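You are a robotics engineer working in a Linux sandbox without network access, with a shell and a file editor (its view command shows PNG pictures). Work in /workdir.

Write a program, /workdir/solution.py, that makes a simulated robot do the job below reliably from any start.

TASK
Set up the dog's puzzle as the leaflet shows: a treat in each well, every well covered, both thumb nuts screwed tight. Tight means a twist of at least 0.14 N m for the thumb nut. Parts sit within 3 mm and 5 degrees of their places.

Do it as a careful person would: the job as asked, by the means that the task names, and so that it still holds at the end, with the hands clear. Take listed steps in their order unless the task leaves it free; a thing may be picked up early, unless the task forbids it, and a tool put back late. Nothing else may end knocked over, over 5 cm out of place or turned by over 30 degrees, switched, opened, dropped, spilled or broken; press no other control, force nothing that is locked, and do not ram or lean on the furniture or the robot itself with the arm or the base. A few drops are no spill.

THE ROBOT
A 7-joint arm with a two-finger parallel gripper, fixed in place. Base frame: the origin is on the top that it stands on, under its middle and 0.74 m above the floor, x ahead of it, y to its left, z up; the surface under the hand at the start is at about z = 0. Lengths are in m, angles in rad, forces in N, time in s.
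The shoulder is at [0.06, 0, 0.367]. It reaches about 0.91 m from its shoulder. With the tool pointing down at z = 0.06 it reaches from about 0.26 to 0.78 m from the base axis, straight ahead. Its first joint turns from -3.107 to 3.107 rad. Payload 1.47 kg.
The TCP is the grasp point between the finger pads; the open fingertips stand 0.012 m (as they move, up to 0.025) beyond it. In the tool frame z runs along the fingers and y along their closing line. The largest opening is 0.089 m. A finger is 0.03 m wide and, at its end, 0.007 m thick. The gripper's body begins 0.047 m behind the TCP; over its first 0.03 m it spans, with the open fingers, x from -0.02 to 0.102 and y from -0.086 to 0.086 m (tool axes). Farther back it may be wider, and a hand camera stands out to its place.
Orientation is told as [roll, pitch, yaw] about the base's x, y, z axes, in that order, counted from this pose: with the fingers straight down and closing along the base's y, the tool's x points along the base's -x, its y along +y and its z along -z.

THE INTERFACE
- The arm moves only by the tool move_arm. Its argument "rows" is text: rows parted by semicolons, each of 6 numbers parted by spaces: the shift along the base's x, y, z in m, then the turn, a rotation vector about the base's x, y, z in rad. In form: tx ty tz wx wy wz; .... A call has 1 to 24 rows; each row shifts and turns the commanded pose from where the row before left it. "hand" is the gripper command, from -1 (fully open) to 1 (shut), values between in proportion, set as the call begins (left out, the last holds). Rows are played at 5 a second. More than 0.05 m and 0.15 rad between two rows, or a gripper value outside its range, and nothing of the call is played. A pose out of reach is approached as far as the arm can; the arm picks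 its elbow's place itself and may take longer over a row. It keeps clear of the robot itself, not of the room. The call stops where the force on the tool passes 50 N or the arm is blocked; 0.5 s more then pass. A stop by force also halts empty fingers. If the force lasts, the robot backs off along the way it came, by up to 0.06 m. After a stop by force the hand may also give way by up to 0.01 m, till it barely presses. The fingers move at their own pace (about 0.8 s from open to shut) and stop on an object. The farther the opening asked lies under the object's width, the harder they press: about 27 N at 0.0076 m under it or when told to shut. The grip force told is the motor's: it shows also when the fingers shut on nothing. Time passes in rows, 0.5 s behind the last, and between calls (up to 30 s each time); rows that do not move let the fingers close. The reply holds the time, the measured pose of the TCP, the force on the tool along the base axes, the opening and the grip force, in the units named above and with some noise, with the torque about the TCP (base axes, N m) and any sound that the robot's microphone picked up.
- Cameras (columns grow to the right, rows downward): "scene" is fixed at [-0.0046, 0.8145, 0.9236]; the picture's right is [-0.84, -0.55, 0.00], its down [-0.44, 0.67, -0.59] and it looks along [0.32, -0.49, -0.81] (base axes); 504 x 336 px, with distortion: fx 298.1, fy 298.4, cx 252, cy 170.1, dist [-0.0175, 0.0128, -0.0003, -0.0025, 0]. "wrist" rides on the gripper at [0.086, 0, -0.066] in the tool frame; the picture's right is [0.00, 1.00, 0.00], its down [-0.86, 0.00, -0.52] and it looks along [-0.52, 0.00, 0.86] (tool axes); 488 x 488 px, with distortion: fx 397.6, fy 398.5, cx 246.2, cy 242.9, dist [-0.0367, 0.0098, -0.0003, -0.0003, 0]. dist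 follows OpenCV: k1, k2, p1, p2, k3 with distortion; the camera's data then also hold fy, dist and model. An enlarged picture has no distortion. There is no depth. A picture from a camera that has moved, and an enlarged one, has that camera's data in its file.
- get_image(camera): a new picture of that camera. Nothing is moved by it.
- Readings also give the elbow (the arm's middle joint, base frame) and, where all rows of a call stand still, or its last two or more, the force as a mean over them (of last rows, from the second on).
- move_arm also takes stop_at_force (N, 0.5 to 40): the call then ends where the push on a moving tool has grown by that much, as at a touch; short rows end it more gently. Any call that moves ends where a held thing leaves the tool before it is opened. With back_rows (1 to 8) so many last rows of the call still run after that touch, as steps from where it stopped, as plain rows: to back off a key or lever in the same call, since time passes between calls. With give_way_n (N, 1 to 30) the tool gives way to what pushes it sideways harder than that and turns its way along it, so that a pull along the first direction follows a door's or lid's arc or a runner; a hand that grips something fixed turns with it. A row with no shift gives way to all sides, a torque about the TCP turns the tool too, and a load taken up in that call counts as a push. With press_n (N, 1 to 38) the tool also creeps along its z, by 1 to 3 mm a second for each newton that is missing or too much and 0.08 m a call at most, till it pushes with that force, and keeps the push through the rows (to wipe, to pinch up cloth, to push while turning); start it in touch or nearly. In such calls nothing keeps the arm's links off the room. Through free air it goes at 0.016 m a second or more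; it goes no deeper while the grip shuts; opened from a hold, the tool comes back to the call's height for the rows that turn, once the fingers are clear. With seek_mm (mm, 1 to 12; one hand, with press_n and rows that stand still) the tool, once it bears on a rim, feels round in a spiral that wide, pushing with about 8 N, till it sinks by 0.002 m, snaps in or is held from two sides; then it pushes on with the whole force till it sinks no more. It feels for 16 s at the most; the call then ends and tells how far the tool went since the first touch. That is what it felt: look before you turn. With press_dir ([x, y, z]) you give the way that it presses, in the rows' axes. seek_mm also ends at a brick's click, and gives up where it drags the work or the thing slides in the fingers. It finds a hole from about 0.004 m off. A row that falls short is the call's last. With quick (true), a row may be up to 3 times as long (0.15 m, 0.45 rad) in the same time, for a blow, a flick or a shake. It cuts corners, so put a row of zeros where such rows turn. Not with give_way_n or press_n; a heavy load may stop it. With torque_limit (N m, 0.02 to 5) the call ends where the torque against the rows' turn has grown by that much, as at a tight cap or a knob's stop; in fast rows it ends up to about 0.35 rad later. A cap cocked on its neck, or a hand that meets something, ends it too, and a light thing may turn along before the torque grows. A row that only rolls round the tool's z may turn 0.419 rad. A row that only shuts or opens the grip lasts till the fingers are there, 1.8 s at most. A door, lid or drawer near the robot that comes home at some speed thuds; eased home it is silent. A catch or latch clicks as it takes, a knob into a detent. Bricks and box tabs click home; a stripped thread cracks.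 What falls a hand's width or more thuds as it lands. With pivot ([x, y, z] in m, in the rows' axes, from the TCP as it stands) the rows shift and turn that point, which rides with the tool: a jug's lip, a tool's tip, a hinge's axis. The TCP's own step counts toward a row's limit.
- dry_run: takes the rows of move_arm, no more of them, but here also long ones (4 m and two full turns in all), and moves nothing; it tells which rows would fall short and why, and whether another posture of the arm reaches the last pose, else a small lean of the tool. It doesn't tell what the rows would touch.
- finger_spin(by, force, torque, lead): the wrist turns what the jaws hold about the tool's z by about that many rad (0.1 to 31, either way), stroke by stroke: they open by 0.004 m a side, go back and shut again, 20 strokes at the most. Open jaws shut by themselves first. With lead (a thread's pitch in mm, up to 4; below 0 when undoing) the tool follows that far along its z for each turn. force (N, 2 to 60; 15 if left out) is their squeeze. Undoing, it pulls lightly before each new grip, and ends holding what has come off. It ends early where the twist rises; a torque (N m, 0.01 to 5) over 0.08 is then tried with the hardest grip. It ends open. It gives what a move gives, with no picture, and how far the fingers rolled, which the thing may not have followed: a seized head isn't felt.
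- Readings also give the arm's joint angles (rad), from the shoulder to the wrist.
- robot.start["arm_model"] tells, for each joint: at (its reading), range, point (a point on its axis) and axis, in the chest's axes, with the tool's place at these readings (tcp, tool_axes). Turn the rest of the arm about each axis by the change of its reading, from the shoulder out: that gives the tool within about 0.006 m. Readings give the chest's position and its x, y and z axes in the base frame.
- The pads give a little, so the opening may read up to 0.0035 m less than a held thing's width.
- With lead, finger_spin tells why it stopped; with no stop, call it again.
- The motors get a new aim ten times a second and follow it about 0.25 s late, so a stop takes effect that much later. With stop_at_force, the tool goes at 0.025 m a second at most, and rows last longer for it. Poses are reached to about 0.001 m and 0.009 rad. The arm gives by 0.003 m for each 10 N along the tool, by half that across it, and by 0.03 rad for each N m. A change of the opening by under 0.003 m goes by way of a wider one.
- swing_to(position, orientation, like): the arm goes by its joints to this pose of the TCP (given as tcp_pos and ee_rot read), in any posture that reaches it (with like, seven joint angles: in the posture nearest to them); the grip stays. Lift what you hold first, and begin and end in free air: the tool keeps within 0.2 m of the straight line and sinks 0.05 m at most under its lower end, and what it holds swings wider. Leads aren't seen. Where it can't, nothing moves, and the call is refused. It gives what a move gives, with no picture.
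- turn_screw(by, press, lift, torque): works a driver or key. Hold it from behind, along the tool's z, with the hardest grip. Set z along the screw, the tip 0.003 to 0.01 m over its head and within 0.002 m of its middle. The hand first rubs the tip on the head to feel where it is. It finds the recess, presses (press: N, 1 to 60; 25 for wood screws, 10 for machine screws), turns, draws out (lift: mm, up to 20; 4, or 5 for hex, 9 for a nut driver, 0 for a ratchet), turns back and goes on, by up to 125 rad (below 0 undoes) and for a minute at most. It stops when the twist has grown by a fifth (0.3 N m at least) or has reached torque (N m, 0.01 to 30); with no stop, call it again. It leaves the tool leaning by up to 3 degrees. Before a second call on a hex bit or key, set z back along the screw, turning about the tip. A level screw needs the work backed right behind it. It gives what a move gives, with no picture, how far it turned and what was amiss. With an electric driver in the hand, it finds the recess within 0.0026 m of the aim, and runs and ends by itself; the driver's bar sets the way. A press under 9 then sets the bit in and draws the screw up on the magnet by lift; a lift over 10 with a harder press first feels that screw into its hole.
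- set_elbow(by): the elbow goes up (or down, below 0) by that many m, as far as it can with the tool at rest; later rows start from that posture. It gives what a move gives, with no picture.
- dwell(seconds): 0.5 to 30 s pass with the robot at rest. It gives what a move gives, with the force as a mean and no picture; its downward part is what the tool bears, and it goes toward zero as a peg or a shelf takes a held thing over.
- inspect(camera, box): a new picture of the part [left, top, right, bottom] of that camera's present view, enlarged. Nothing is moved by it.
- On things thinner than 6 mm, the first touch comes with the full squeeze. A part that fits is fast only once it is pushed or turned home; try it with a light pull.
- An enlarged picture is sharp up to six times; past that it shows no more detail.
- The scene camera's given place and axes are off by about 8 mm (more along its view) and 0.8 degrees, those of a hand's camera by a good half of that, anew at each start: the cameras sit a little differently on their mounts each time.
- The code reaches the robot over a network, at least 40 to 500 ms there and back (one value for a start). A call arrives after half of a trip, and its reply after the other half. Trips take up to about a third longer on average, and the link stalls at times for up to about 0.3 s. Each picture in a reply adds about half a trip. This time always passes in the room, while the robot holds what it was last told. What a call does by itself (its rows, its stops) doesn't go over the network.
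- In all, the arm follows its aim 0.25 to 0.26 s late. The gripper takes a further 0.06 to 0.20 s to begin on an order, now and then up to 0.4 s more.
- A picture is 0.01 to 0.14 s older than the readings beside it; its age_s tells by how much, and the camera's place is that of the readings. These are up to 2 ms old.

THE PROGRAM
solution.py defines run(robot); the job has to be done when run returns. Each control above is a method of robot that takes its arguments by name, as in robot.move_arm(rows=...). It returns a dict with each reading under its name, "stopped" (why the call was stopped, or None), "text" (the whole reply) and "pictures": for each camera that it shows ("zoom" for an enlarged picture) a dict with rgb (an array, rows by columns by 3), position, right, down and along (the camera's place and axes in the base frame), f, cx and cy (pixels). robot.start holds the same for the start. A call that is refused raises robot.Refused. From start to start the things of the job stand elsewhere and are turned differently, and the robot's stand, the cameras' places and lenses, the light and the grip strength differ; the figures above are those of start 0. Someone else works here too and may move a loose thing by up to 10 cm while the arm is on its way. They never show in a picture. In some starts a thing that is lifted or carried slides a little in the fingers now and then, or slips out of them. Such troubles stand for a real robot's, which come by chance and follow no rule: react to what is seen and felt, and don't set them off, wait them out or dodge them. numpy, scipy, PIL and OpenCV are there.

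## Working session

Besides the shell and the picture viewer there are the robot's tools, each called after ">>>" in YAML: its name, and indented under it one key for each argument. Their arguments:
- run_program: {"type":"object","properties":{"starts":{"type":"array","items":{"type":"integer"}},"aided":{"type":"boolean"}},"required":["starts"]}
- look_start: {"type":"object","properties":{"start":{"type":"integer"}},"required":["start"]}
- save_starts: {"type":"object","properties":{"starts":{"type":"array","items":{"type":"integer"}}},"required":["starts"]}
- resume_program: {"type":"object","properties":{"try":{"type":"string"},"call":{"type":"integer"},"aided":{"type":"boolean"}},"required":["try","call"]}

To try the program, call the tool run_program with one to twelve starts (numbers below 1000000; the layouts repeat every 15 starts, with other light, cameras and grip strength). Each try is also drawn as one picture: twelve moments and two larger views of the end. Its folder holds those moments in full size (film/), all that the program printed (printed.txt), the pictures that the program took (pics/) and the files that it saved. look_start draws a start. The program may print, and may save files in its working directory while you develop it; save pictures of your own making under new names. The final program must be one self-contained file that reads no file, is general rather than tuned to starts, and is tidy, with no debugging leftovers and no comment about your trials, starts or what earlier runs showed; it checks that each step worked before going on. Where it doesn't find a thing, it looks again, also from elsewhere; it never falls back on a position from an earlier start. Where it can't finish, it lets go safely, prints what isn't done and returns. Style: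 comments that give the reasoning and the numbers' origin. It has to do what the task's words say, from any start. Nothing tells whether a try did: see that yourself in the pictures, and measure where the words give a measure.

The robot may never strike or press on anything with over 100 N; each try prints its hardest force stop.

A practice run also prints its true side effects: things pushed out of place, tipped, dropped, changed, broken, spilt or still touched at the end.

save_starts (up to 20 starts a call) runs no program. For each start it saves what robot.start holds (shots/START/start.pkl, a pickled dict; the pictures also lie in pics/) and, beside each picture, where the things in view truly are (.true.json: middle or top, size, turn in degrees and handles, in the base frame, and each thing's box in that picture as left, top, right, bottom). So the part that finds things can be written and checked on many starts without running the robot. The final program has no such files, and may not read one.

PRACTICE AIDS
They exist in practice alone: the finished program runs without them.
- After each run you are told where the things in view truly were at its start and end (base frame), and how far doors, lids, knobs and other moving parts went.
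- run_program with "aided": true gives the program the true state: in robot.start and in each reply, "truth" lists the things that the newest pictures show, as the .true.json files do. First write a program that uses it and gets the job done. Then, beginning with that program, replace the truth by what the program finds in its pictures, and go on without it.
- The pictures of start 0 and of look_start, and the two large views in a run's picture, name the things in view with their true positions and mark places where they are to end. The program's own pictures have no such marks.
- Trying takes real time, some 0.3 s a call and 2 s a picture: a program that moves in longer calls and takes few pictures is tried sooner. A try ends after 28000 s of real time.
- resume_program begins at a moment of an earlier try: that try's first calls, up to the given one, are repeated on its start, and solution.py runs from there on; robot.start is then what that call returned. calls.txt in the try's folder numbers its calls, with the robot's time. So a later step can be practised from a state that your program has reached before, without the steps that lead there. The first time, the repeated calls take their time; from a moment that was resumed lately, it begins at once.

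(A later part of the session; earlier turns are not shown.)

View /workdir/my/scenes0.png

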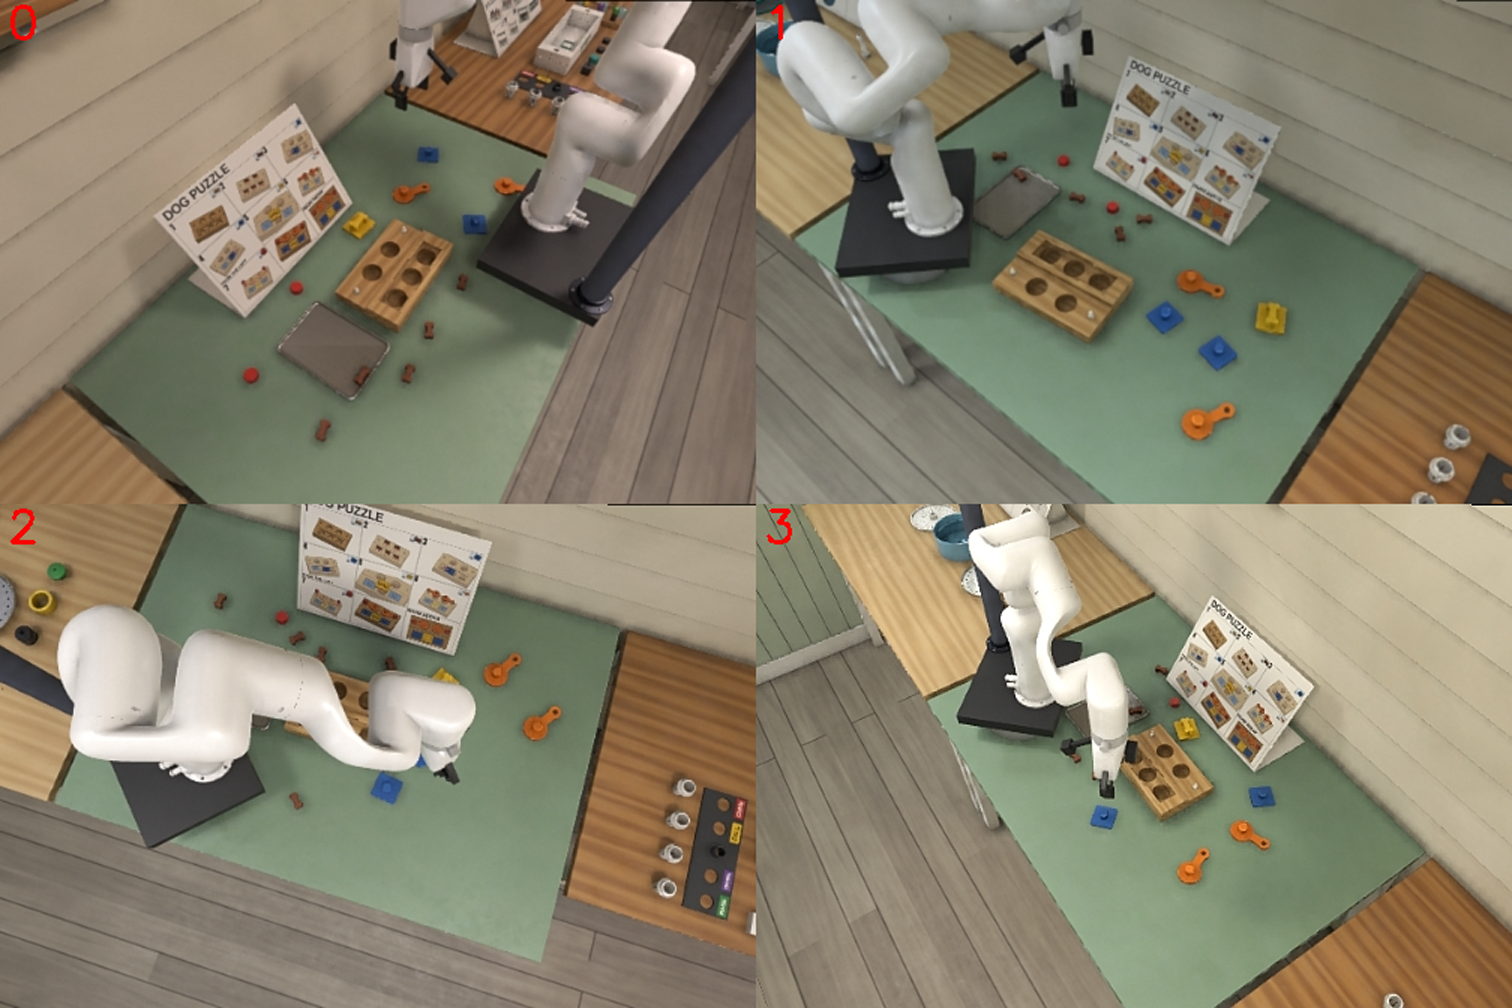

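View /workdir/my/scenes1.png

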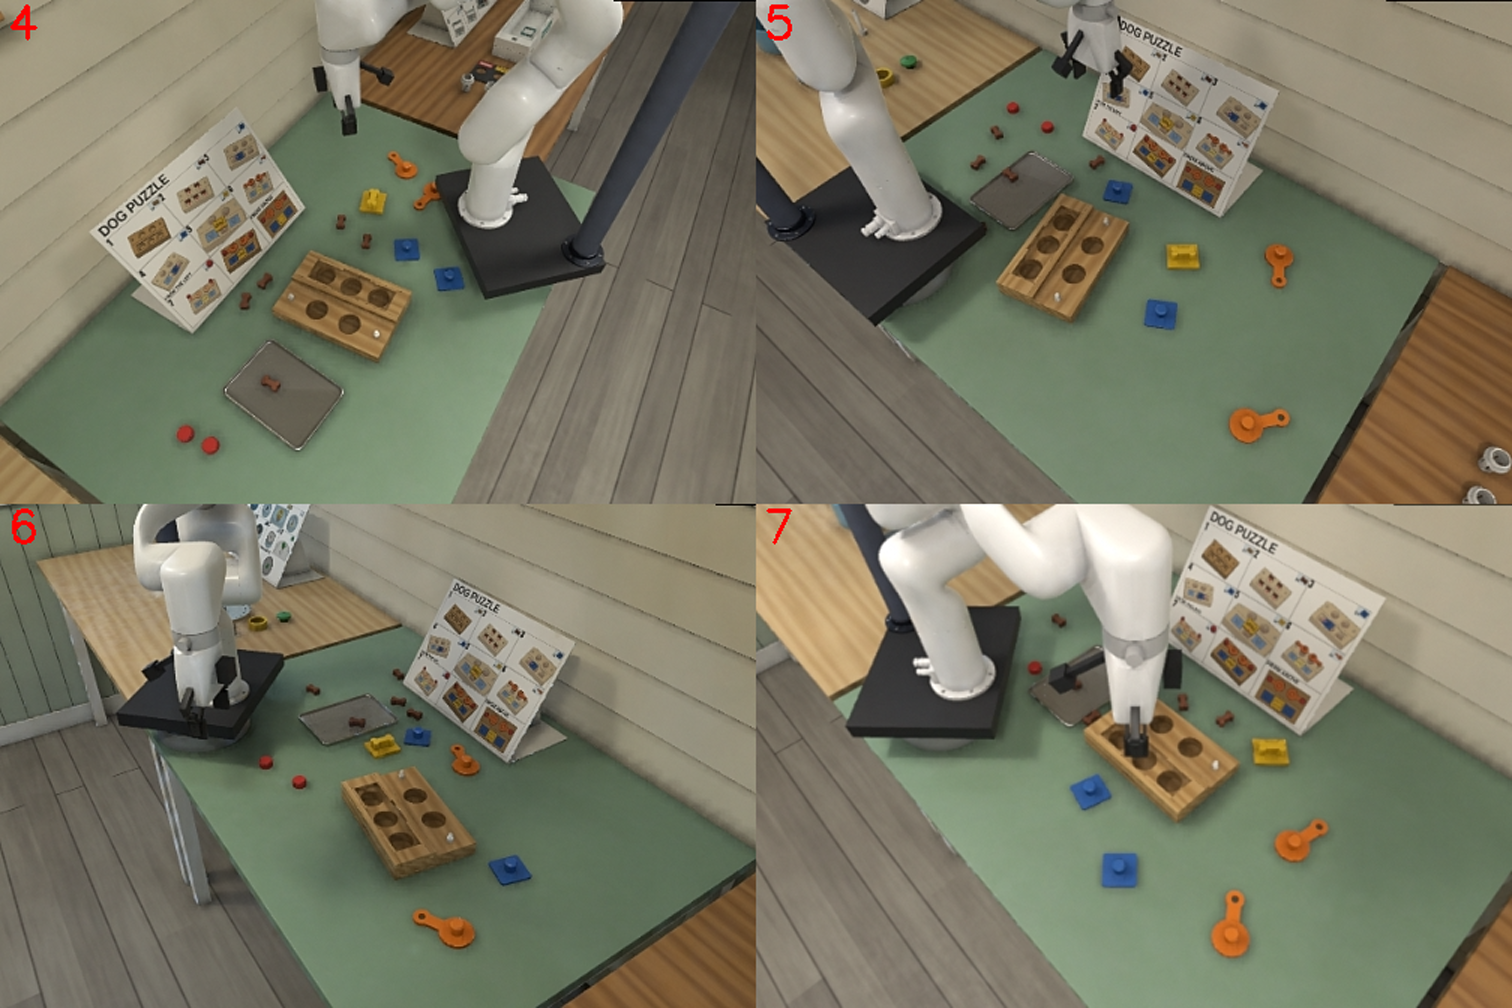

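View /workdir/my/scenes2.png

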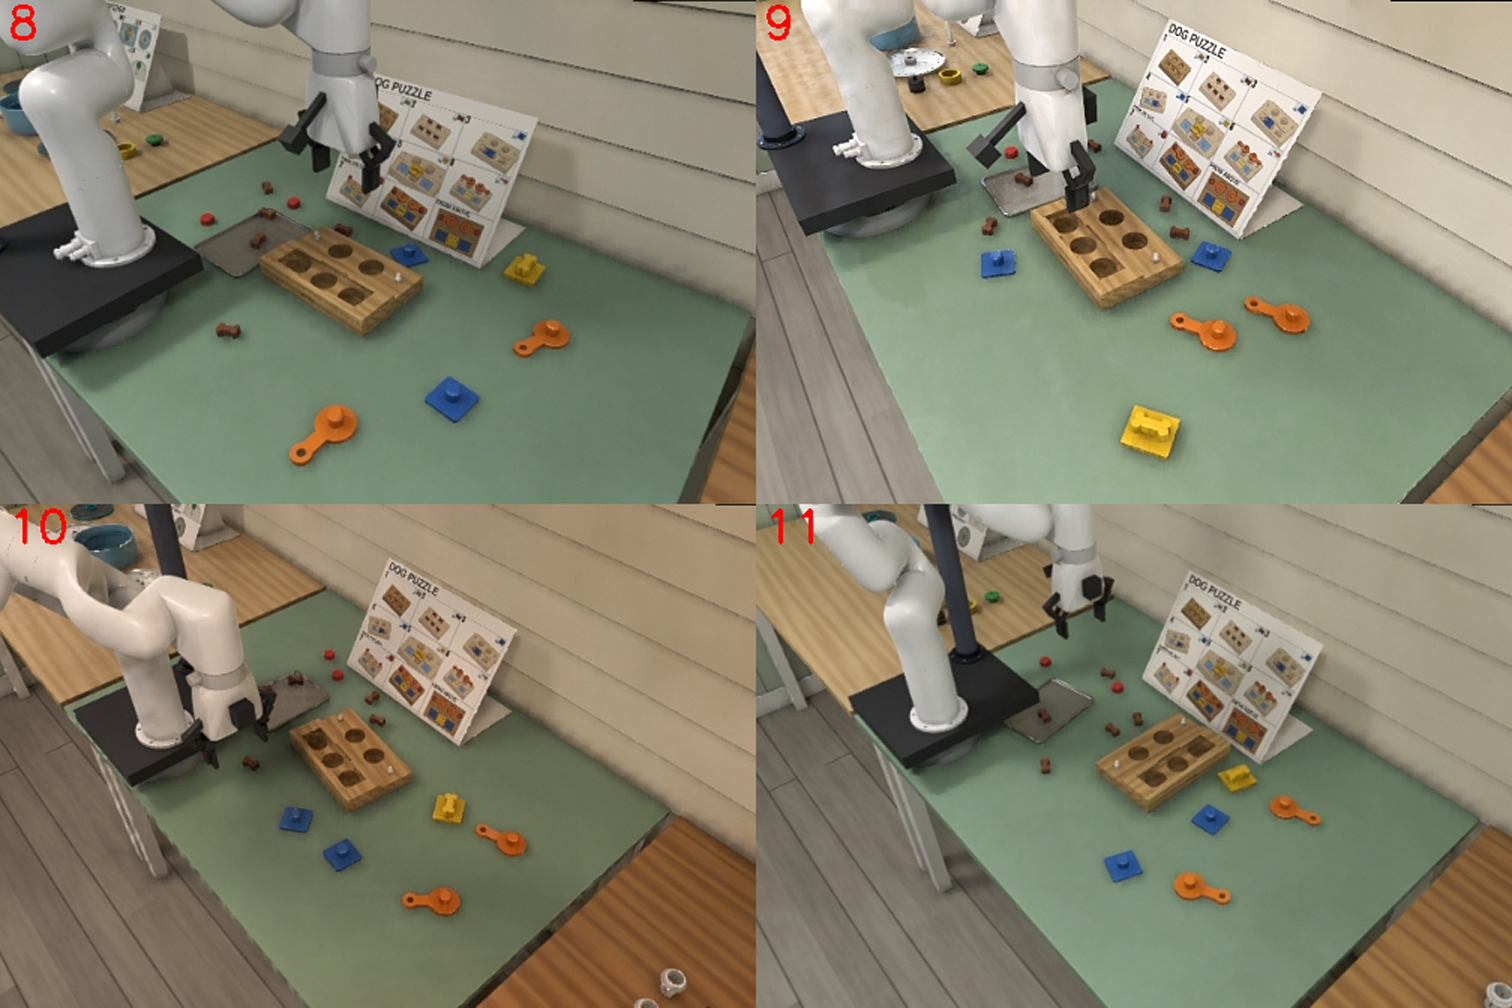

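View /workdir/my/scenes3.png

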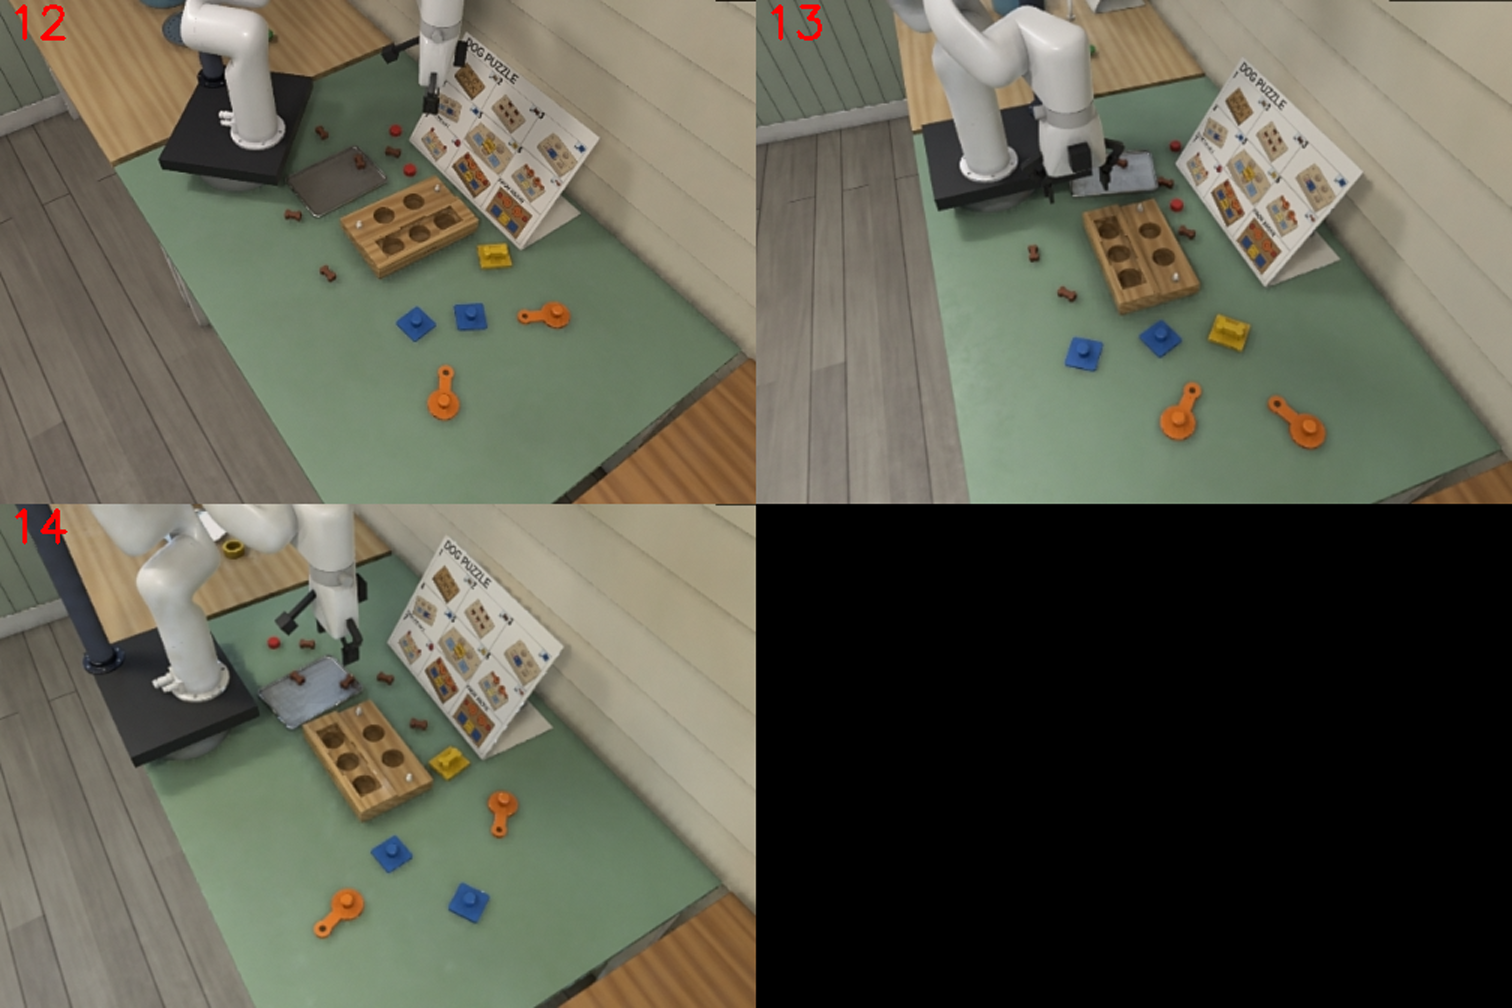

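```bash
cd /workdir; cat > solution.py <<'EOF'
import numpy as np, cv2, pickle
from scipy.spatial.transform import Rotation as R
def run(robot):
    s=robot.start
    print(s.get('truth'))
    r=robot.inspect(camera='scene',box=[215,30,355,170])
    r=robot.inspect(camera='scene',box=[235,55,305,125])
    r=robot.inspect(camera='scene',box=[280,75,350,145])
    r=robot.inspect(camera='scene',box=[215,90,285,160])
    r=robot.inspect(camera='scene',box=[265,100,335,170])
    r=robot.inspect(camera='scene',box=[155,145,255,235])
    print(r['text']); print({k:v for k,v in r['pictures']['zoom'].items() if k!='rgb'}, r['pictures']['zoom']['rgb'].shape)
    r=robot.move_arm(rows='0 0 0.01 0 0 0')
    print(r['text'], r.keys(), r['pictures'].keys())
    r=robot.dwell(seconds=0.5)
    print(r['text'], r.keys(), r['pictures'].keys())
    r=robot.dry_run(rows='0 0 0 0 0 3.0; 0 0 0 0 0 -6; 0.5 0 0 0 0 3')
    print(r['text'], r.keys())
    r=robot.get_image(camera='wrist')
    print(r['text'], r.keys())
    print([a for a in dir(robot) if not a.startswith('_')])
EOF
```

```text
(no output)
```

>>> run_program:
  starts: [1]
  aided: true

```text
start 1: the program ran to its end; ended at 4 s after 10 calls; force stops 0; side effects: none; picture: runs/003_start1/film.png
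truly, at the start (base frame, m): puzzle board middle [0.333, -0.163, 0.025], turned 141.0 degrees; bone treat middle [0.38, 0.111, 0.008], turned 154.0 degrees; bone treat middle [0.239, 0.201, 0.012], turned 124.0 degrees; bone treat middle [0.185, 0.284, 0.008], turned 175.0 degrees; bone treat middle [0.537, 0.022, 0.008], turned 175.0 degrees; bone treat middle [0.474, -0.019, 0.008], turned 96.0 degrees; puzzle slider middle [0.645, -0.361, 0.014], turned -60.0 degrees; swing cover middle [0.598, -0.504, 0.015], turned -161.0 degrees; puzzle slider middle [0.547, -0.261, 0.014], turned 32.0 degrees; swing cover middle [0.639, -0.186, 0.015], turned 148.0 degrees; bone block middle [0.774, -0.293, 0.016], turned 70.0 degrees; thumb nut middle [0.465, 0.068, 0.008], turned -168.0 degrees; thumb nut middle [0.352, 0.249, 0.008], turned 124.0 degrees; dog puzzle leaflet middle [0.644, 0.137, 0.133], turned -45.0 degrees; treat tray middle [0.222, 0.12, 0.005], turned -43.0 degrees
truly, at the end (base frame, m): puzzle board middle [0.333, -0.163, 0.025], turned 141.0 degrees; bone treat middle [0.38, 0.111, 0.008], turned 154.0 degrees; bone treat middle [0.239, 0.201, 0.012], turned 124.0 degrees; bone treat middle [0.185, 0.284, 0.008], turned 175.0 degrees; bone treat middle [0.537, 0.022, 0.008], turned 175.0 degrees; bone treat middle [0.474, -0.019, 0.008], turned 96.0 degrees; puzzle slider middle [0.645, -0.361, 0.014], turned -60.0 degrees; swing cover middle [0.598, -0.504, 0.015], turned -161.0 degrees; puzzle slider middle [0.547, -0.261, 0.014], turned 32.0 degrees; swing cover middle [0.639, -0.186, 0.015], turned 148.0 degrees; bone block middle [0.774, -0.293, 0.016], turned 70.0 degrees; thumb nut middle [0.465, 0.068, 0.008], turned -168.0 degrees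; thumb nut middle [0.352, 0.249, 0.008], turned 124.0 degrees; dog puzzle leaflet middle [0.644, 0.137, 0.133], turned -45.0 degrees; treat tray middle [0.222, 0.12, 0.005], turned -43.0 degrees
'foot_top_z': [0.0, 0.031]}, {'name': 'thumb nut', 'centre': [0.465, 0.068, 0.008], 'size': [0.03, 0.03, 0.016], 'yaw': -168.0, 'tilt': 0, 'foot_top_z': [0.0, 0.016]}, {'name': 'thumb nut', 'centre': [0.352, 0.249, 0.008], 'size': [0.03, 0.03, 0.016], 'yaw': 124.0, 'tilt': 0, 'foot_top_z': [0.0, 0.016]}, {'name': 'dog puzzle leaflet', 'centre': [0.644, 0.137, 0.133], 'size': [0.42, 0.193, 0.265], 'yaw': -45.0, 'tilt': 0, 'foot_top_z': [0.0, 0.265]}, {'name': 'treat tray', 'centre': [0.222, 0.12, 0.005], 'size': [0.15, 0.21, 0.01], 'yaw': -43.0, 'tilt': 0, 'foot_top_z': [0.0, 0.01]}]
3.69 times; it has an f, cx and cy of its own
{'position': array([ 0.386 , -1.0039,  1.1707]), 'right': array([ 0.9949, -0.1004,  0.    ]), 'down': array([-0.0784, -0.7768, -0.6249]), 'along': array([ 0.0627,  0.6218, -0.7807]), 'f': 1584.3, 'cx': 425.0, 'cy': 92.5, 'age_s': 0.14} (332, 504, 3)
time: 2.7
tcp_pos: [0.3813, 0.0876, 0.3697]
ee_rot: [0.0, -0.002, 0.0]
wrist_force: [-1.0, -0.3, -0.1]
torque: [0.02, -0.01, -0.02]
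finger_gap: 0.0889
grasp_force: 0.1
joint angles: [1.237, -0.726, -0.749, 2.356, -0.478, 1.386, -2.416]
elbow: [0.0419, -0.1662, 0.6112]
joints allow a turn about the tool's z of: [6.283, -1.571]
chest position: [-0.0001, 0.0, 0.3672]
chest axes: [[1.0, 0.0, 0.0], [0.0, 1.0, 0.0], [0.0, 0.0, 1.0]] dict_keys(['stopped', 'text', 'time', 'tcp_pos', 'ee_rot', 'wrist_force', 'torque', 'finger_gap', 'grasp_force', 'joint angles', 'elbow', "joints allow a turn about the tool's z of", 'chest position', 'chest axes', 'truth', 'pictures']) dict_keys([])
time: 3.8
tcp_pos: [0.3813, 0.0877, 0.3695]
ee_rot: [0.0, 0.0, 0.0]
wrist_force: [-0.7, 0.1, 0.4]
mean force: [0.14, 0.01, -0.11]
torque: [0.01, -0.01, 0.0]
finger_gap: 0.0889
grasp_force: 0.1
joint angles: [1.239, -0.726, -0.749, 2.356, -0.478, 1.386, -2.416]
elbow: [0.0419, -0.1662, 0.6112]
chest position: [-0.0001, 0.0, 0.3672]
chest axes: [[1.0, 0.0, 0.0], [0.0, 1.0, 0.0], [0.0, 0.0, 1.0]] dict_keys(['stopped', 'text', 'time', 'tcp_pos', 'ee_rot', 'wrist_force', 'mean force', 'torque', 'finger_gap', 'grasp_force', 'joint angles', 'elbow', 'chest position', 'chest axes', 'truth', 'pictures']) dict_keys([])
would fall short: row 1, 2, 3 (row 1: the arm would meet the robot's body; short by 0.0 m and 1.414 rad; no clear posture reaches the last pose from here) dict_keys(['stopped', 'text', 'would fall short', 'truth', 'pictures'])
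taken dict_keys(['stopped', 'text', 'taken', 'truth', 'pictures'])
['Refused', 'start']
```

```bash
cd /workdir; ls -R runs/003_start1; cat runs/003_start1/calls.txt; python3 -c "
import cv2,glob,numpy as np
f=sorted(glob.glob('runs/003_start1/pics/*zoom*.png'))
ims=[cv2.imread(a) for a in f]
print([i.shape for i in ims])
ims=[cv2.resize(i,(504,int(504*i.shape[0]/i.shape[1]))) for i in ims]
H=max(i.shape[0] for i in ims)
ims=[np.pad(i,((0,H-i.shape[0]),(0,0),(0,0))) for i in ims]
cv2.imwrite('my/z.png',np.vstack([np.hstack(ims[:3]),np.hstack(ims[3:6])]))
"
```

```text
runs/003_start1:
calls.txt
film
film.png
pics
printed.txt
solution.py

runs/003_start1/film:
00_0s.png
01_0s.png
02_0s.png
03_0s.png
04_0s.png
05_0s.png
06_4s.png
07_4s.png
08_4s.png
09_4s.png
10_4s.png
11_4s.png

runs/003_start1/pics:
000_scene.json
000_scene.png
000_wrist.json
000_wrist.png
001_zoom.json
001_zoom.png
002_zoom.json
002_zoom.png
003_zoom.json
003_zoom.png
004_zoom.json
004_zoom.png
005_zoom.json
005_zoom.png
006_zoom.json
006_zoom.png
010_wrist.json
010_wrist.png
1 0.1 s inspect
2 0.4 s inspect
3 0.7 s inspect
4 1.1 s inspect
5 1.4 s inspect
6 1.7 s inspect
7 2.7 s move_arm
8 3.8 s dwell
9 4.1 s dry_run
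10 4.3 s get_image
[(332, 504, 3), (332, 504, 3), (332, 504, 3), (332, 504, 3), (332, 504, 3), (332, 504, 3)]
```

View /workdir/my/z.png

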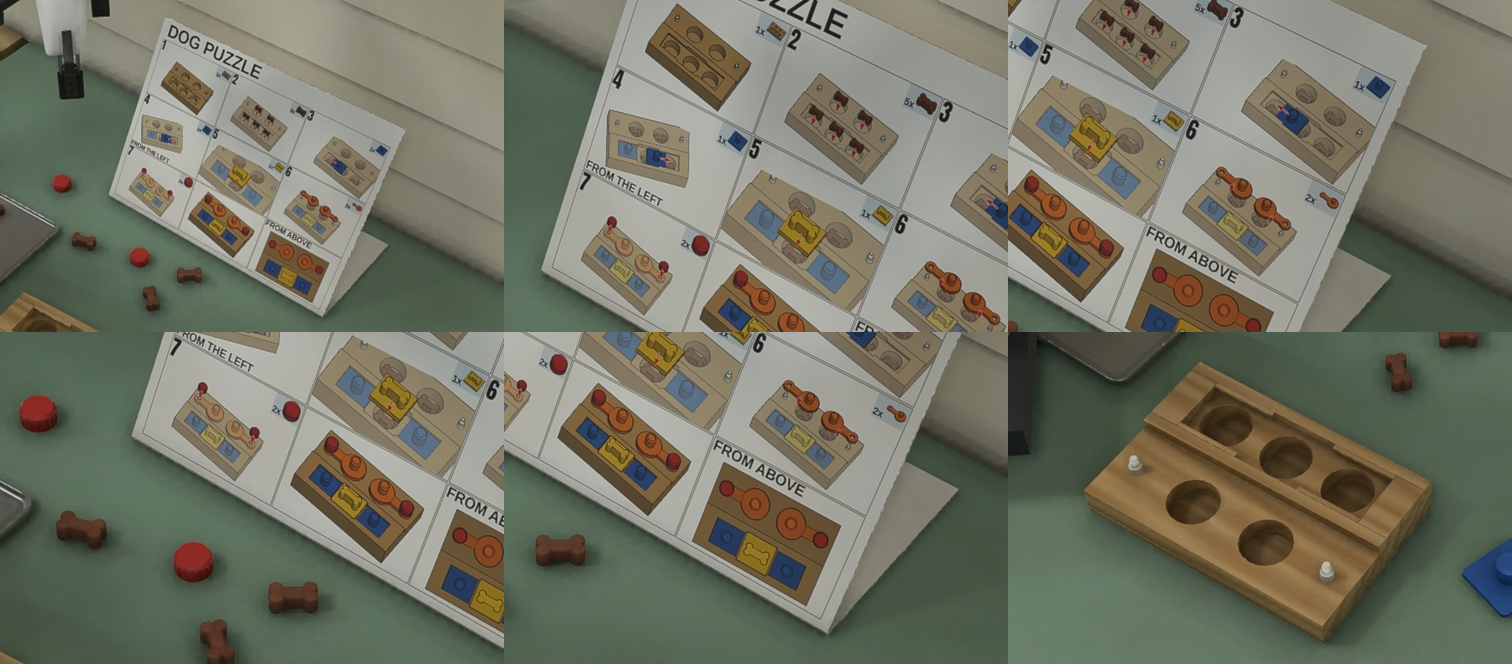

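```bash
cd /workdir; mkdir -p dev; cat > dev/lib0.py <<'EOF'
import numpy as np, cv2, pickle, time
from scipy.spatial.transform import Rotation as R
R0=np.diag([-1.,1,-1])
def rot_of(r): return R.from_euler('xyz',r['ee_rot']).as_matrix()@R0
def down(yaw,pitch=0.,roll=0.):
    return R.from_euler('xyz',[roll,pitch,yaw]).as_matrix()@R0
class A:
    def __init__(s,robot):
        s.rb=robot; s.r=robot.start; s.log=[]
    @property
    def p(s): return np.array(s.r['tcp_pos'])
    @property
    def M(s): return rot_of(s.r)
    def rows(s,p,M,step=0.04,turn=0.13):
        d=np.array(p)-s.p; w=R.from_matrix(M@s.M.T).as_rotvec()
        n=int(max(1,np.ceil(np.linalg.norm(d)/step),np.ceil(np.linalg.norm(w)/turn)))
        return [np.r_[d,w]/n]*n
    def play(s,rows,**k):
        for i in range(0,len(rows),24):
            s.r=s.rb.move_arm(rows='; '.join(' '.join('%.5f'%v for v in r) for r in rows[i:i+24]),**k)
            if s.r['stopped']: print('STOP',s.r['stopped']); break
        return s.r
    def go(s,p,M=None,step=0.04,**k):
        M=s.M if M is None else M
        s.play(s.rows(p,M,step),**k)
        print('go',np.round(p,4),'err mm',np.round((s.p-p)*1000,1),'rot',np.round(R.from_matrix(s.M@M.T).as_rotvec(),3),s.r['joint angles'],s.r['wrist_force'],s.r['finger_gap'])
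    def swing(s,p,M,like=None):
        k={} if like is None else dict(like=list(like))
        s.r=s.rb.swing_to(position=[float(v) for v in p],orientation=[float(v) for v in R.from_matrix(M@R0).as_euler('xyz')],**k)
        print('swing',np.round(p,4),'err mm',np.round((s.p-p)*1000,1),'rot',np.round(R.from_matrix(s.M@M.T).as_rotvec(),3),s.r['joint angles'],s.r['time'],s.r['stopped'])
    def pic(s,tag,cam='wrist',box=None):
        r=s.rb.get_image(camera=cam) if box is None else s.rb.inspect(camera=cam,box=[int(b) for b in box])
        pc=list(r['pictures'].values())[0]
        s.log.append(dict(tag=tag,cam=cam,pic=pc,r={k:v for k,v in s.r.items() if k not in('pictures',)},truth=r.get('truth')))
        return pc
    def save(s): pickle.dump(s.log,open('log.pkl','wb'))
def look_pose(target,yaw,dist,pitch=0.):
    M=down(yaw,pitch)
    cam=np.array(target)-M@np.array([-0.5176,0,0.8557])*dist
    return cam-M@np.array([0.086,0,-0.066]),M
def things(r,name): return [t for t in r['truth'] if t['name']==name]
EOF
cat > dev/e1.py <<'EOF'
def run(robot):
    a=A(robot)
    b=np.array(things(a.r,'puzzle board')[0]['centre']); b[2]=0.045
    T=robot.start
    for box in ([120,230,360,470],[240,140,480,380],[130,260,290,420],[260,200,420,360]): a.pic('leaf','wrist',box)
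    p,M=look_pose(b,-0.5,0.33)
    a.swing(p,M,like=[-0.5,-0.5,0,1,0,1.5,0])
    for yaw,d,pitch in [(-0.9,0.33,0),(-0.9,0.3,0.5),(-2.2,0.33,0),(-2.4,0.28,0.0),(-0.9,0.25,0),(0.67,0.3,0),(0.67,0.3,0.5),(2.2,0.3,0),(0.67,0.3,-0.4)]:
        if abs(yaw)>1.5: a.go(*look_pose(b,yaw/2,0.33))
        p,M=look_pose(b,yaw,d,pitch)
        if p[2]<0.11: p[2]=0.11
        a.go(p,M)
        a.pic('board')
        for box in ([40,80,260,300],[230,80,450,300],[130,200,350,420]): a.pic('boardz','wrist',box)
    a.go(np.array([0.4,-0.2,0.2]),down(-0.5))
    for name,i in (('puzzle slider',1),('swing cover',0),('bone block',0),('bone treat',4),('thumb nut',0)):
        c=np.array(things(T,name)[i]['centre'])
        az=np.arctan2(c[1],c[0])
        for yaw,pitch in ((az,0),(az+1.2,0),(az,-0.45)):
            if name in('bone treat','thumb nut'): yaw-=0.6
            p,M=look_pose(c,yaw,0.22 if pitch==0 else 0.27,pitch)
            a.go(p,M)
            w=130 if name=='swing cover' else (90 if name in('puzzle slider','bone block') else 50)
            a.pic(name,'wrist',[246-w,243-w,246+w,243+w])
        a.go(a.p+[0,0,0.08],down(az))
    a.save()
EOF
cat dev/lib0.py dev/e1.py > solution.py
```

```text
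(no output)
```

>>> run_program:
  starts: [1]
  aided: true

```text
start 1: the program crashed; ended at 2 s after 5 calls; force stops 0; side effects: none; picture: runs/004_start1/film.png
truly, at the start (base frame, m): puzzle board middle [0.333, -0.163, 0.025], turned 141.0 degrees; bone treat middle [0.38, 0.111, 0.008], turned 154.0 degrees; bone treat middle [0.239, 0.201, 0.012], turned 124.0 degrees; bone treat middle [0.185, 0.284, 0.008], turned 175.0 degrees; bone treat middle [0.537, 0.022, 0.008], turned 175.0 degrees; bone treat middle [0.474, -0.019, 0.008], turned 96.0 degrees; puzzle slider middle [0.645, -0.361, 0.014], turned -60.0 degrees; swing cover middle [0.598, -0.504, 0.015], turned -161.0 degrees; puzzle slider middle [0.547, -0.261, 0.014], turned 32.0 degrees; swing cover middle [0.639, -0.186, 0.015], turned 148.0 degrees; bone block middle [0.774, -0.293, 0.016], turned 70.0 degrees; thumb nut middle [0.465, 0.068, 0.008], turned -168.0 degrees; thumb nut middle [0.352, 0.249, 0.008], turned 124.0 degrees; dog puzzle leaflet middle [0.644, 0.137, 0.133], turned -45.0 degrees; treat tray middle [0.222, 0.12, 0.005], turned -43.0 degrees
truly, at the end (base frame, m): puzzle board middle [0.333, -0.163, 0.025], turned 141.0 degrees; bone treat middle [0.38, 0.111, 0.008], turned 154.0 degrees; bone treat middle [0.239, 0.201, 0.012], turned 124.0 degrees; bone treat middle [0.185, 0.284, 0.008], turned 175.0 degrees; bone treat middle [0.537, 0.022, 0.008], turned 175.0 degrees; bone treat middle [0.474, -0.019, 0.008], turned 96.0 degrees; puzzle slider middle [0.645, -0.361, 0.014], turned -60.0 degrees; swing cover middle [0.598, -0.504, 0.015], turned -161.0 degrees; puzzle slider middle [0.547, -0.261, 0.014], turned 32.0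 degrees; swing cover middle [0.639, -0.186, 0.015], turned 148.0 degrees; bone block middle [0.774, -0.293, 0.016], turned 70.0 degrees; thumb nut middle [0.465, 0.068, 0.008], turned -168.0 degrees; thumb nut middle [0.352, 0.249, 0.008], turned 124.0 degrees; dog puzzle leaflet middle [0.644, 0.137, 0.133], turned -45.0 degrees; treat tray middle [0.222, 0.12, 0.005], turned -43.0 degrees
Traceback (most recent call last):
  File "solution.py", line 48, in run
    a.swing(p,M,like=[-0.5,-0.5,0,1,0,1.5,0])
    ~~~~~~~^^^^^^^^^^^^^^^^^^^^^^^^^^^^^^^^^^
  File "solution.py", line 29, in swing
    s.r=s.rb.swing_to(position=[float(v) for v in p],orientation=[float(v) for v in R.from_matrix(M@R0).as_euler('xyz')],**k)
        ~~~~~~~~~~~~~^^^^^^^^^^^^^^^^^^^^^^^^^^^^^^^^^^^^^^^^^^^^^^^^^^^^^^^^^^^^^^^^^^^^^^^^^^^^^^^^^^^^^^^^^^^^^^^^^^^^^^^^
Refused: it found no way there; nothing moved
```

```bash
cd /workdir; cat > dev/kin.py <<'EOF'
import numpy as np, pickle
from scipy.spatial.transform import Rotation as R
class Kin:
    def __init__(s,start):
        m=start['arm_model']; s.at=np.array(m['at']); s.rng=np.array(m['range'])
        C=np.array(start['chest axes']).T; c=np.array(start['chest position'])
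        s.pt=np.array(m['point'])@C.T+c; s.ax=np.array(m['axis'])@C.T; s.ax/=np.linalg.norm(s.ax,axis=1)[:,None]
        s.tcp=C@np.array(m['tcp'])+c; s.M=C@np.array(m['tool_axes']).T
    def fk(s,q):
        Rm=np.eye(3); t=np.zeros(3); P=[];Ax=[]
        for i in range(7):
            P.append(Rm@s.pt[i]+t); Ax.append(Rm@s.ax[i])
            Q=R.from_rotvec(s.ax[i]*(q[i]-s.at[i])).as_matrix()
            t=t+Rm@(s.pt[i]-Q@s.pt[i]); Rm=Rm@Q
        return Rm@s.tcp+t,Rm@s.M,np.array(P),np.array(Ax)
if __name__=='__main__':
    np.set_printoptions(precision=4,suppress=True)
    for i in (0,1,9):
        k=Kin(pickle.load(open(f'shots/{i}/start.pkl','rb')))
        for o in k.fk(np.zeros(7)): print(o)
    for i in range(15): print(pickle.load(open(f'shots/{i}/start.pkl','rb'))['joint angles'],{k:v for k,v in pickle.load(open(f'shots/{i}/start.pkl','rb'))['pictures']['wrist'].items() if k in('f','fy','cx','cy','dist')})
EOF
python3 dev/kin.py
```

```text
[-0.041  -0.0002  1.2491]
[[-1.      0.0007 -0.    ]
 [-0.0007 -1.      0.    ]
 [-0.      0.      1.    ]]
[[ 0.0599  0.      0.3667]
 [ 0.0599  0.      0.3667]
 [ 0.06   -0.      0.6597]
 [ 0.1125 -0.      0.6598]
 [ 0.035  -0.0001  1.0023]
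 [ 0.035  -0.0001  1.0023]
 [-0.041  -0.0001  1.0993]]
[[ 0.      0.      1.    ]
 [-0.0005  1.      0.    ]
 [ 0.0001 -0.      1.    ]
 [-0.0005  1.      0.    ]
 [ 0.     -0.      1.    ]
 [-0.0006  1.     -0.    ]
 [-0.      0.      1.    ]]
[-0.0414  0.0001  1.2495]
[[-1.      0.0001 -0.0001]
 [-0.0001 -1.     -0.    ]
 [-0.0001 -0.      1.    ]]
[[ 0.0599  0.      0.3672]
 [ 0.0599  0.      0.3672]
 [ 0.0599 -0.      0.6603]
 [ 0.1123  0.      0.6602]
 [ 0.0347 -0.      1.0027]
 [ 0.0347 -0.      1.0027]
 [-0.0413  0.      1.0997]]
[[ 0.      0.      1.    ]
 [ 0.0001  1.      0.    ]
 [-0.0001 -0.      1.    ]
 [ 0.      1.     -0.    ]
 [-0.0001 -0.0001  1.    ]
 [-0.      1.      0.    ]
 [-0.0001 -0.      1.    ]]
[-0.0411  0.      1.2496]
[[-1.      0.0003  0.0001]
 [-0.0003 -1.      0.    ]
 [ 0.0001  0.      1.    ]]
[[ 0.0599  0.      0.3672]
 [ 0.0599  0.      0.3672]
 [ 0.0599  0.      0.6602]
 [ 0.1124  0.0001  0.6602]
 [ 0.0349  0.0001  1.0028]
 [ 0.0349  0.0001  1.0028]
 [-0.0411  0.0001  1.0998]]
[[ 0.      0.      1.    ]
 [-0.0003  1.      0.    ]
 [ 0.     -0.      1.    ]
 [-0.0003  1.     -0.    ]
 [ 0.0001  0.      1.    ]
 [-0.0002  1.     -0.0001]
 [ 0.0001  0.      1.    ]]
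[1.424, -0.726, -1.321, 2.334, -0.778, 1.162, -2.587] {'f': 397.6, 'cx': 246.2, 'cy': 242.9, 'fy': 398.5, 'dist': array([-0.0367,  0.0098, -0.0003, -0.0003,  0.    ])}
[1.239, -0.724, -0.763, 2.381, -0.489, 1.358, -2.412] {'f': 397.6, 'cx': 246.2, 'cy': 242.9, 'fy': 398.5, 'dist': array([-0.0367,  0.0098, -0.0003, -0.0003,  0.    ])}
[-0.827, 0.12, 0.312, 2.107, -0.047, 0.92, 2.653] {'f': 397.6, 'cx': 246.2, 'cy': 242.9, 'fy': 398.5, 'dist': array([-0.0367,  0.0098, -0.0003, -0.0003,  0.    ])}
[-0.866, 0.079, -0.028, 2.016, 0.002, 1.047, 2.246] {'f': 397.6, 'cx': 246.2, 'cy': 242.9, 'fy': 398.5, 'dist': array([-0.0367,  0.0098, -0.0003, -0.0003,  0.    ])}
[-0.939, -0.401, 0.33, 2.56, 0.154, 0.967, 2.421] {'f': 397.6, 'cx': 246.2, 'cy': 242.9, 'fy': 398.5, 'dist': array([-0.0367,  0.0098, -0.0003, -0.0003,  0.    ])}
[-0.478, -0.051, 0.087, 2.257, 0.005, 0.935, 2.747] {'f': 397.6, 'cx': 246.2, 'cy': 242.9, 'fy': 398.5, 'dist': array([-0.0367,  0.0098, -0.0003, -0.0003,  0.    ])}
[-1.253, -0.323, 0.079, 2.587, 0.031, 0.878, 1.943] {'f': 397.6, 'cx': 246.2, 'cy': 242.9, 'fy': 398.5, 'dist': array([-0.0367,  0.0098, -0.0003, -0.0003,  0.    ])}
[-0.719, -0.037, 0.047, 2.131, 0.002, 1.049, 2.468] {'f': 397.6, 'cx': 246.2, 'cy': 242.9, 'fy': 398.5, 'dist': array([-0.0367,  0.0098, -0.0003, -0.0003,  0.    ])}
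[-1.1, -0.138, 0.07, 2.337, 0.012, 0.942, 2.103] {'f': 397.6, 'cx': 246.2, 'cy': 242.9, 'fy': 398.5, 'dist': array([-0.0367,  0.0098, -0.0003, -0.0003,  0.    ])}
[-1.285, 0.169, -0.066, 2.021, 0.014, 0.951, 1.784] {'f': 397.6, 'cx': 246.2, 'cy': 242.9, 'fy': 398.5, 'dist': array([-0.0367,  0.0098, -0.0003, -0.0003,  0.    ])}
[1.206, -0.761, -1.016, 2.363, -0.653, 1.307, -2.601] {'f': 397.6, 'cx': 246.2, 'cy': 242.9, 'fy': 398.5, 'dist': array([-0.0367,  0.0098, -0.0003, -0.0003,  0.    ])}
[0.862, -0.463, 0.115, 2.525, 0.058, 1.077, -2.204] {'f': 397.6, 'cx': 246.2, 'cy': 242.9, 'fy': 398.5, 'dist': array([-0.0367,  0.0098, -0.0003, -0.0003,  0.    ])}
[1.503, 1.044, -1.913, 2.246, 0.956, 1.484, 2.332] {'f': 397.6, 'cx': 246.2, 'cy': 242.9, 'fy': 398.5, 'dist': array([-0.0367,  0.0098, -0.0003, -0.0003,  0.    ])}
[1.168, -0.503, -0.747, 2.594, -0.408, 0.972, -2.417] {'f': 397.6, 'cx': 246.2, 'cy': 242.9, 'fy': 398.5, 'dist': array([-0.0367,  0.0098, -0.0003, -0.0003,  0.    ])}
[-0.97, -0.463, 0.093, 2.515, 0.047, 1.087, 2.232] {'f': 397.6, 'cx': 246.2, 'cy': 242.9, 'fy': 398.5, 'dist': array([-0.0367,  0.0098, -0.0003, -0.0003,  0.    ])}
```

```bash
cd /workdir; cat >> dev/lib0.py <<'EOF'
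def azim(p): return np.arctan2(p[1],p[0]-0.06)
def outward(yaw,az,lean):
    # tool turned to yaw, then leaned so that the fingers point outward by lean
    return R.from_rotvec(lean*np.array([np.sin(az),-np.cos(az),0])).as_matrix()@down(yaw)
EOF
cat > dev/e1.py <<'EOF'
def run(robot):
    a=A(robot)
    b=np.array(things(a.r,'puzzle board')[0]['centre']); b[2]=0.045
    T=robot.start
    for box in ([120,230,360,470],[240,140,480,380],[130,260,290,420],[260,200,420,360]): a.pic('leaf','wrist',box)
    az=azim(b)
    p,M=look_pose(b,az+np.pi,0.33)
    a.swing(p,M,like=[az,0,0,2,0,1,0])
    for dy,d,pitch in [(0,0.33,0),(0,0.3,0.5),(0,0.3,-0.3),(1.2,0.3,0),(1.2,0.3,0.5),(0,0.25,0),(-1.3,0.3,0),(-1.3,0.3,0.5),(-1.3,0.3,-0.3)]:
        p,M=look_pose(b,az+np.pi+dy,d,pitch)
        if p[2]<0.11: p[2]=0.11
        a.go(p,M)
        a.pic('board')
        for box in ([40,80,260,300],[230,80,450,300],[130,200,350,420]): a.pic('boardz','wrist',box)
    a.go(np.array([0.4,-0.2,0.2]),down(az+np.pi))
    for name,i in (('puzzle slider',1),('swing cover',0),('bone block',0),('bone treat',0),('thumb nut',1)):
        c=np.array(things(T,name)[i]['centre'])
        az=azim(c)
        for dy,pitch in ((1.5,0),(2.4,0),(2.4,-0.45)):
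            if name in('bone treat','thumb nut'): dy-=1.5
            p,M=look_pose(c,az+np.pi+dy,0.2 if pitch==0 else 0.25,pitch)
            a.go(p,M)
            w=130 if name=='swing cover' else (100 if name in('puzzle slider','bone block') else 60)
            a.pic(name,'wrist',[246-w,243-w,246+w,243+w])
        a.go(a.p+[0,0,0.08],down(az+np.pi+1.))
        if name=='bone block': a.go(np.array([0.4,-0.2,0.2]),down(az+np.pi))
    a.save()
EOF
cat dev/lib0.py dev/e1.py > solution.py
```

```text
(no output)
```

>>> run_program:
  starts: [1]
  aided: true

```text
start 1: the program ran to its end; ended at 91 s after 87 calls; force stops 0; side effects: none; picture: runs/005_start1/film.png
truly, at the start (base frame, m): puzzle board middle [0.333, -0.163, 0.025], turned 141.0 degrees; bone treat middle [0.38, 0.111, 0.008], turned 154.0 degrees; bone treat middle [0.239, 0.201, 0.012], turned 124.0 degrees; bone treat middle [0.185, 0.284, 0.008], turned 175.0 degrees; bone treat middle [0.537, 0.022, 0.008], turned 175.0 degrees; bone treat middle [0.474, -0.019, 0.008], turned 96.0 degrees; puzzle slider middle [0.645, -0.361, 0.014], turned -60.0 degrees; swing cover middle [0.598, -0.504, 0.015], turned -161.0 degrees; puzzle slider middle [0.547, -0.261, 0.014], turned 32.0 degrees; swing cover middle [0.639, -0.186, 0.015], turned 148.0 degrees; bone block middle [0.774, -0.293, 0.016], turned 70.0 degrees; thumb nut middle [0.465, 0.068, 0.008], turned -168.0 degrees; thumb nut middle [0.352, 0.249, 0.008], turned 124.0 degrees; dog puzzle leaflet middle [0.644, 0.137, 0.133], turned -45.0 degrees; treat tray middle [0.222, 0.12, 0.005], turned -43.0 degrees
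truly, at the end (base frame, m): puzzle board middle [0.333, -0.163, 0.025], turned 141.0 degrees; bone treat middle [0.38, 0.111, 0.008], turned 154.0 degrees; bone treat middle [0.239, 0.201, 0.012], turned 124.0 degrees; bone treat middle [0.185, 0.284, 0.008], turned 175.0 degrees; bone treat middle [0.537, 0.022, 0.008], turned 175.0 degrees; bone treat middle [0.474, -0.019, 0.008], turned 96.0 degrees; puzzle slider middle [0.645, -0.361, 0.014], turned -60.0 degrees; swing cover middle [0.598, -0.504, 0.015], turned -161.0 degrees; puzzle slider middle [0.547, -0.261, 0.014], turned 32.0 degrees; swing cover middle [0.639, -0.186, 0.015], turned 148.0 degrees; bone block middle [0.774, -0.293, 0.016], turned 70.0 degrees; thumb nut middle [0.465, 0.068, 0.008], turned -168.0 degrees; thumb nut middle [0.352, 0.249, 0.008], turned 124.0 degrees; treat tray middle [0.222, 0.12, 0.005], turned -43.0 degrees; dog puzzle leaflet middle [0.644, 0.137, 0.133], turned -45.0 degrees
 -1.524] [-0.4, -0.4, -0.2] 0.0889
go [ 0.5967 -0.4865  0.1201] err mm [ 0.  -0.2  0.3] rot [-0.002  0.002  0.001] [-0.66, 1.377, -0.337, 0.449, 0.337, 1.339, -2.457] [0.5, 0.2, 0.0] 0.0889
go [ 0.5901 -0.4009  0.1293] err mm [ 0.5 -1.2  0.1] rot [-0.002  0.002 -0.002] [-0.049, 0.892, -0.63, 1.646, 0.176, 0.483, -2.215] [0.7, 0.1, 0.1] 0.0889
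go [ 0.5906 -0.4021  0.2094] err mm [-0.5  0.8  0.2] rot [-0.008  0.001 -0.005] [-0.23, 0.915, -0.693, 1.201, 0.564, 1.21, -1.159] [0.4, -0.3, 0.5] 0.0889
go [ 0.7818 -0.2773  0.1211] err mm [-73.9 -47.2  34.9] rot [-0.003 -0.004 -0.327] [-0.363, 1.344, -0.485, 0.429, 0.476, 1.41, -1.344] [-0.2, 0.1, -0.3] 0.0889
go [ 0.7665 -0.2771  0.1211] err mm [-51.6 -37.3  28.9] rot [ 0.002 -0.011 -1.009] [-0.377, 1.388, -0.429, 0.354, 0.431, 1.421, -1.525] [-0.1, 1.1, -0.7] 0.0889
go [ 0.73   -0.1994  0.1303] err mm [-0.8 -0.9 -0.7] rot [-0.002 -0.001 -0.002] [0.133, 0.927, -0.463, 1.464, -0.03, 0.557, -2.096] [0.0, 0.3, 0.0] 0.0889
go [ 0.7292 -0.2003  0.2096] err mm [ 1.   0.7 -0.4] rot [ 0.003 -0.     0.004] [-0.087, 1.03, -0.447, 0.874, 0.396, 1.306, -1.054] [0.5, -0.4, 0.0] 0.0889
go [ 0.4 -0.2  0.2] err mm [-0.7  1.9 -0.3] rot [-0.002 -0.001 -0.003] [0.475, -0.084, -1.007, 2.499, -0.113, 0.689, -0.051] [-0.4, 0.1, -0.1] 0.0889
go [0.3966 0.1167 0.1131] err mm [-0.6 -0.3  1.5] rot [-0.002  0.006  0.003] [0.941, 0.131, -0.572, 2.658, 0.188, 0.384, -0.14] [-1.0, 0.4, 0.1] 0.0889
go [0.3858 0.1275 0.1131] err mm [-0.1 -1.2 -0.2] rot [ 0.004  0.001 -0.002] [0.82, 0.11, -0.426, 2.686, 0.14, 0.358, -0.967] [-0.2, 0.5, -0.4] 0.0889
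go [0.4142 0.2086 0.1223] err mm [ 1.3 -0.   0.5] rot [-0.002 -0.004 -0.003] [1.056, 0.466, -0.422, 2.108, -0.077, 0.981, -0.536] [0.8, -0.4, 0.4] 0.0889
go [0.4155 0.2086 0.2028] err mm [-1.3 -0.5 -0.8] rot [-0.001 -0.004  0.005] [0.97, 0.005, -0.436, 2.435, -0.002, 0.7, -0.805] [-0.8, 0.1, -0.5] 0.0889
go [0.3653 0.2604 0.1131] err mm [1.1 0.8 1.5] rot [-0.    -0.003 -0.002] [1.075, 0.234, -0.344, 2.496, 0.183, 0.429, -0.131] [0.8, -0.1, 0.3] 0.0889
go [0.3514 0.2665 0.1131] err mm [-0.2 -0.2 -0.9] rot [-0.002  0.004  0.003] [0.972, 0.215, -0.215, 2.522, 0.113, 0.415, -0.951] [0.5, -0.8, 0.7] 0.0889
go [0.3484 0.3524 0.1223] err mm [ 1.  -1.   0.1] rot [-0.     0.002 -0.002] [1.241, 0.553, -0.271, 1.927, -0.129, 1.052, -0.534] [0.7, 0.6, -0.4] 0.0889
go [0.3494 0.3514 0.2024] err mm [-0.8  0.4  0.2] rot [ 0.003 -0.003  0.005] [1.105, 0.133, -0.222, 2.274, 0.044, 0.731, -0.859] [0.7, 0.5, 0.3] 0.0889
```

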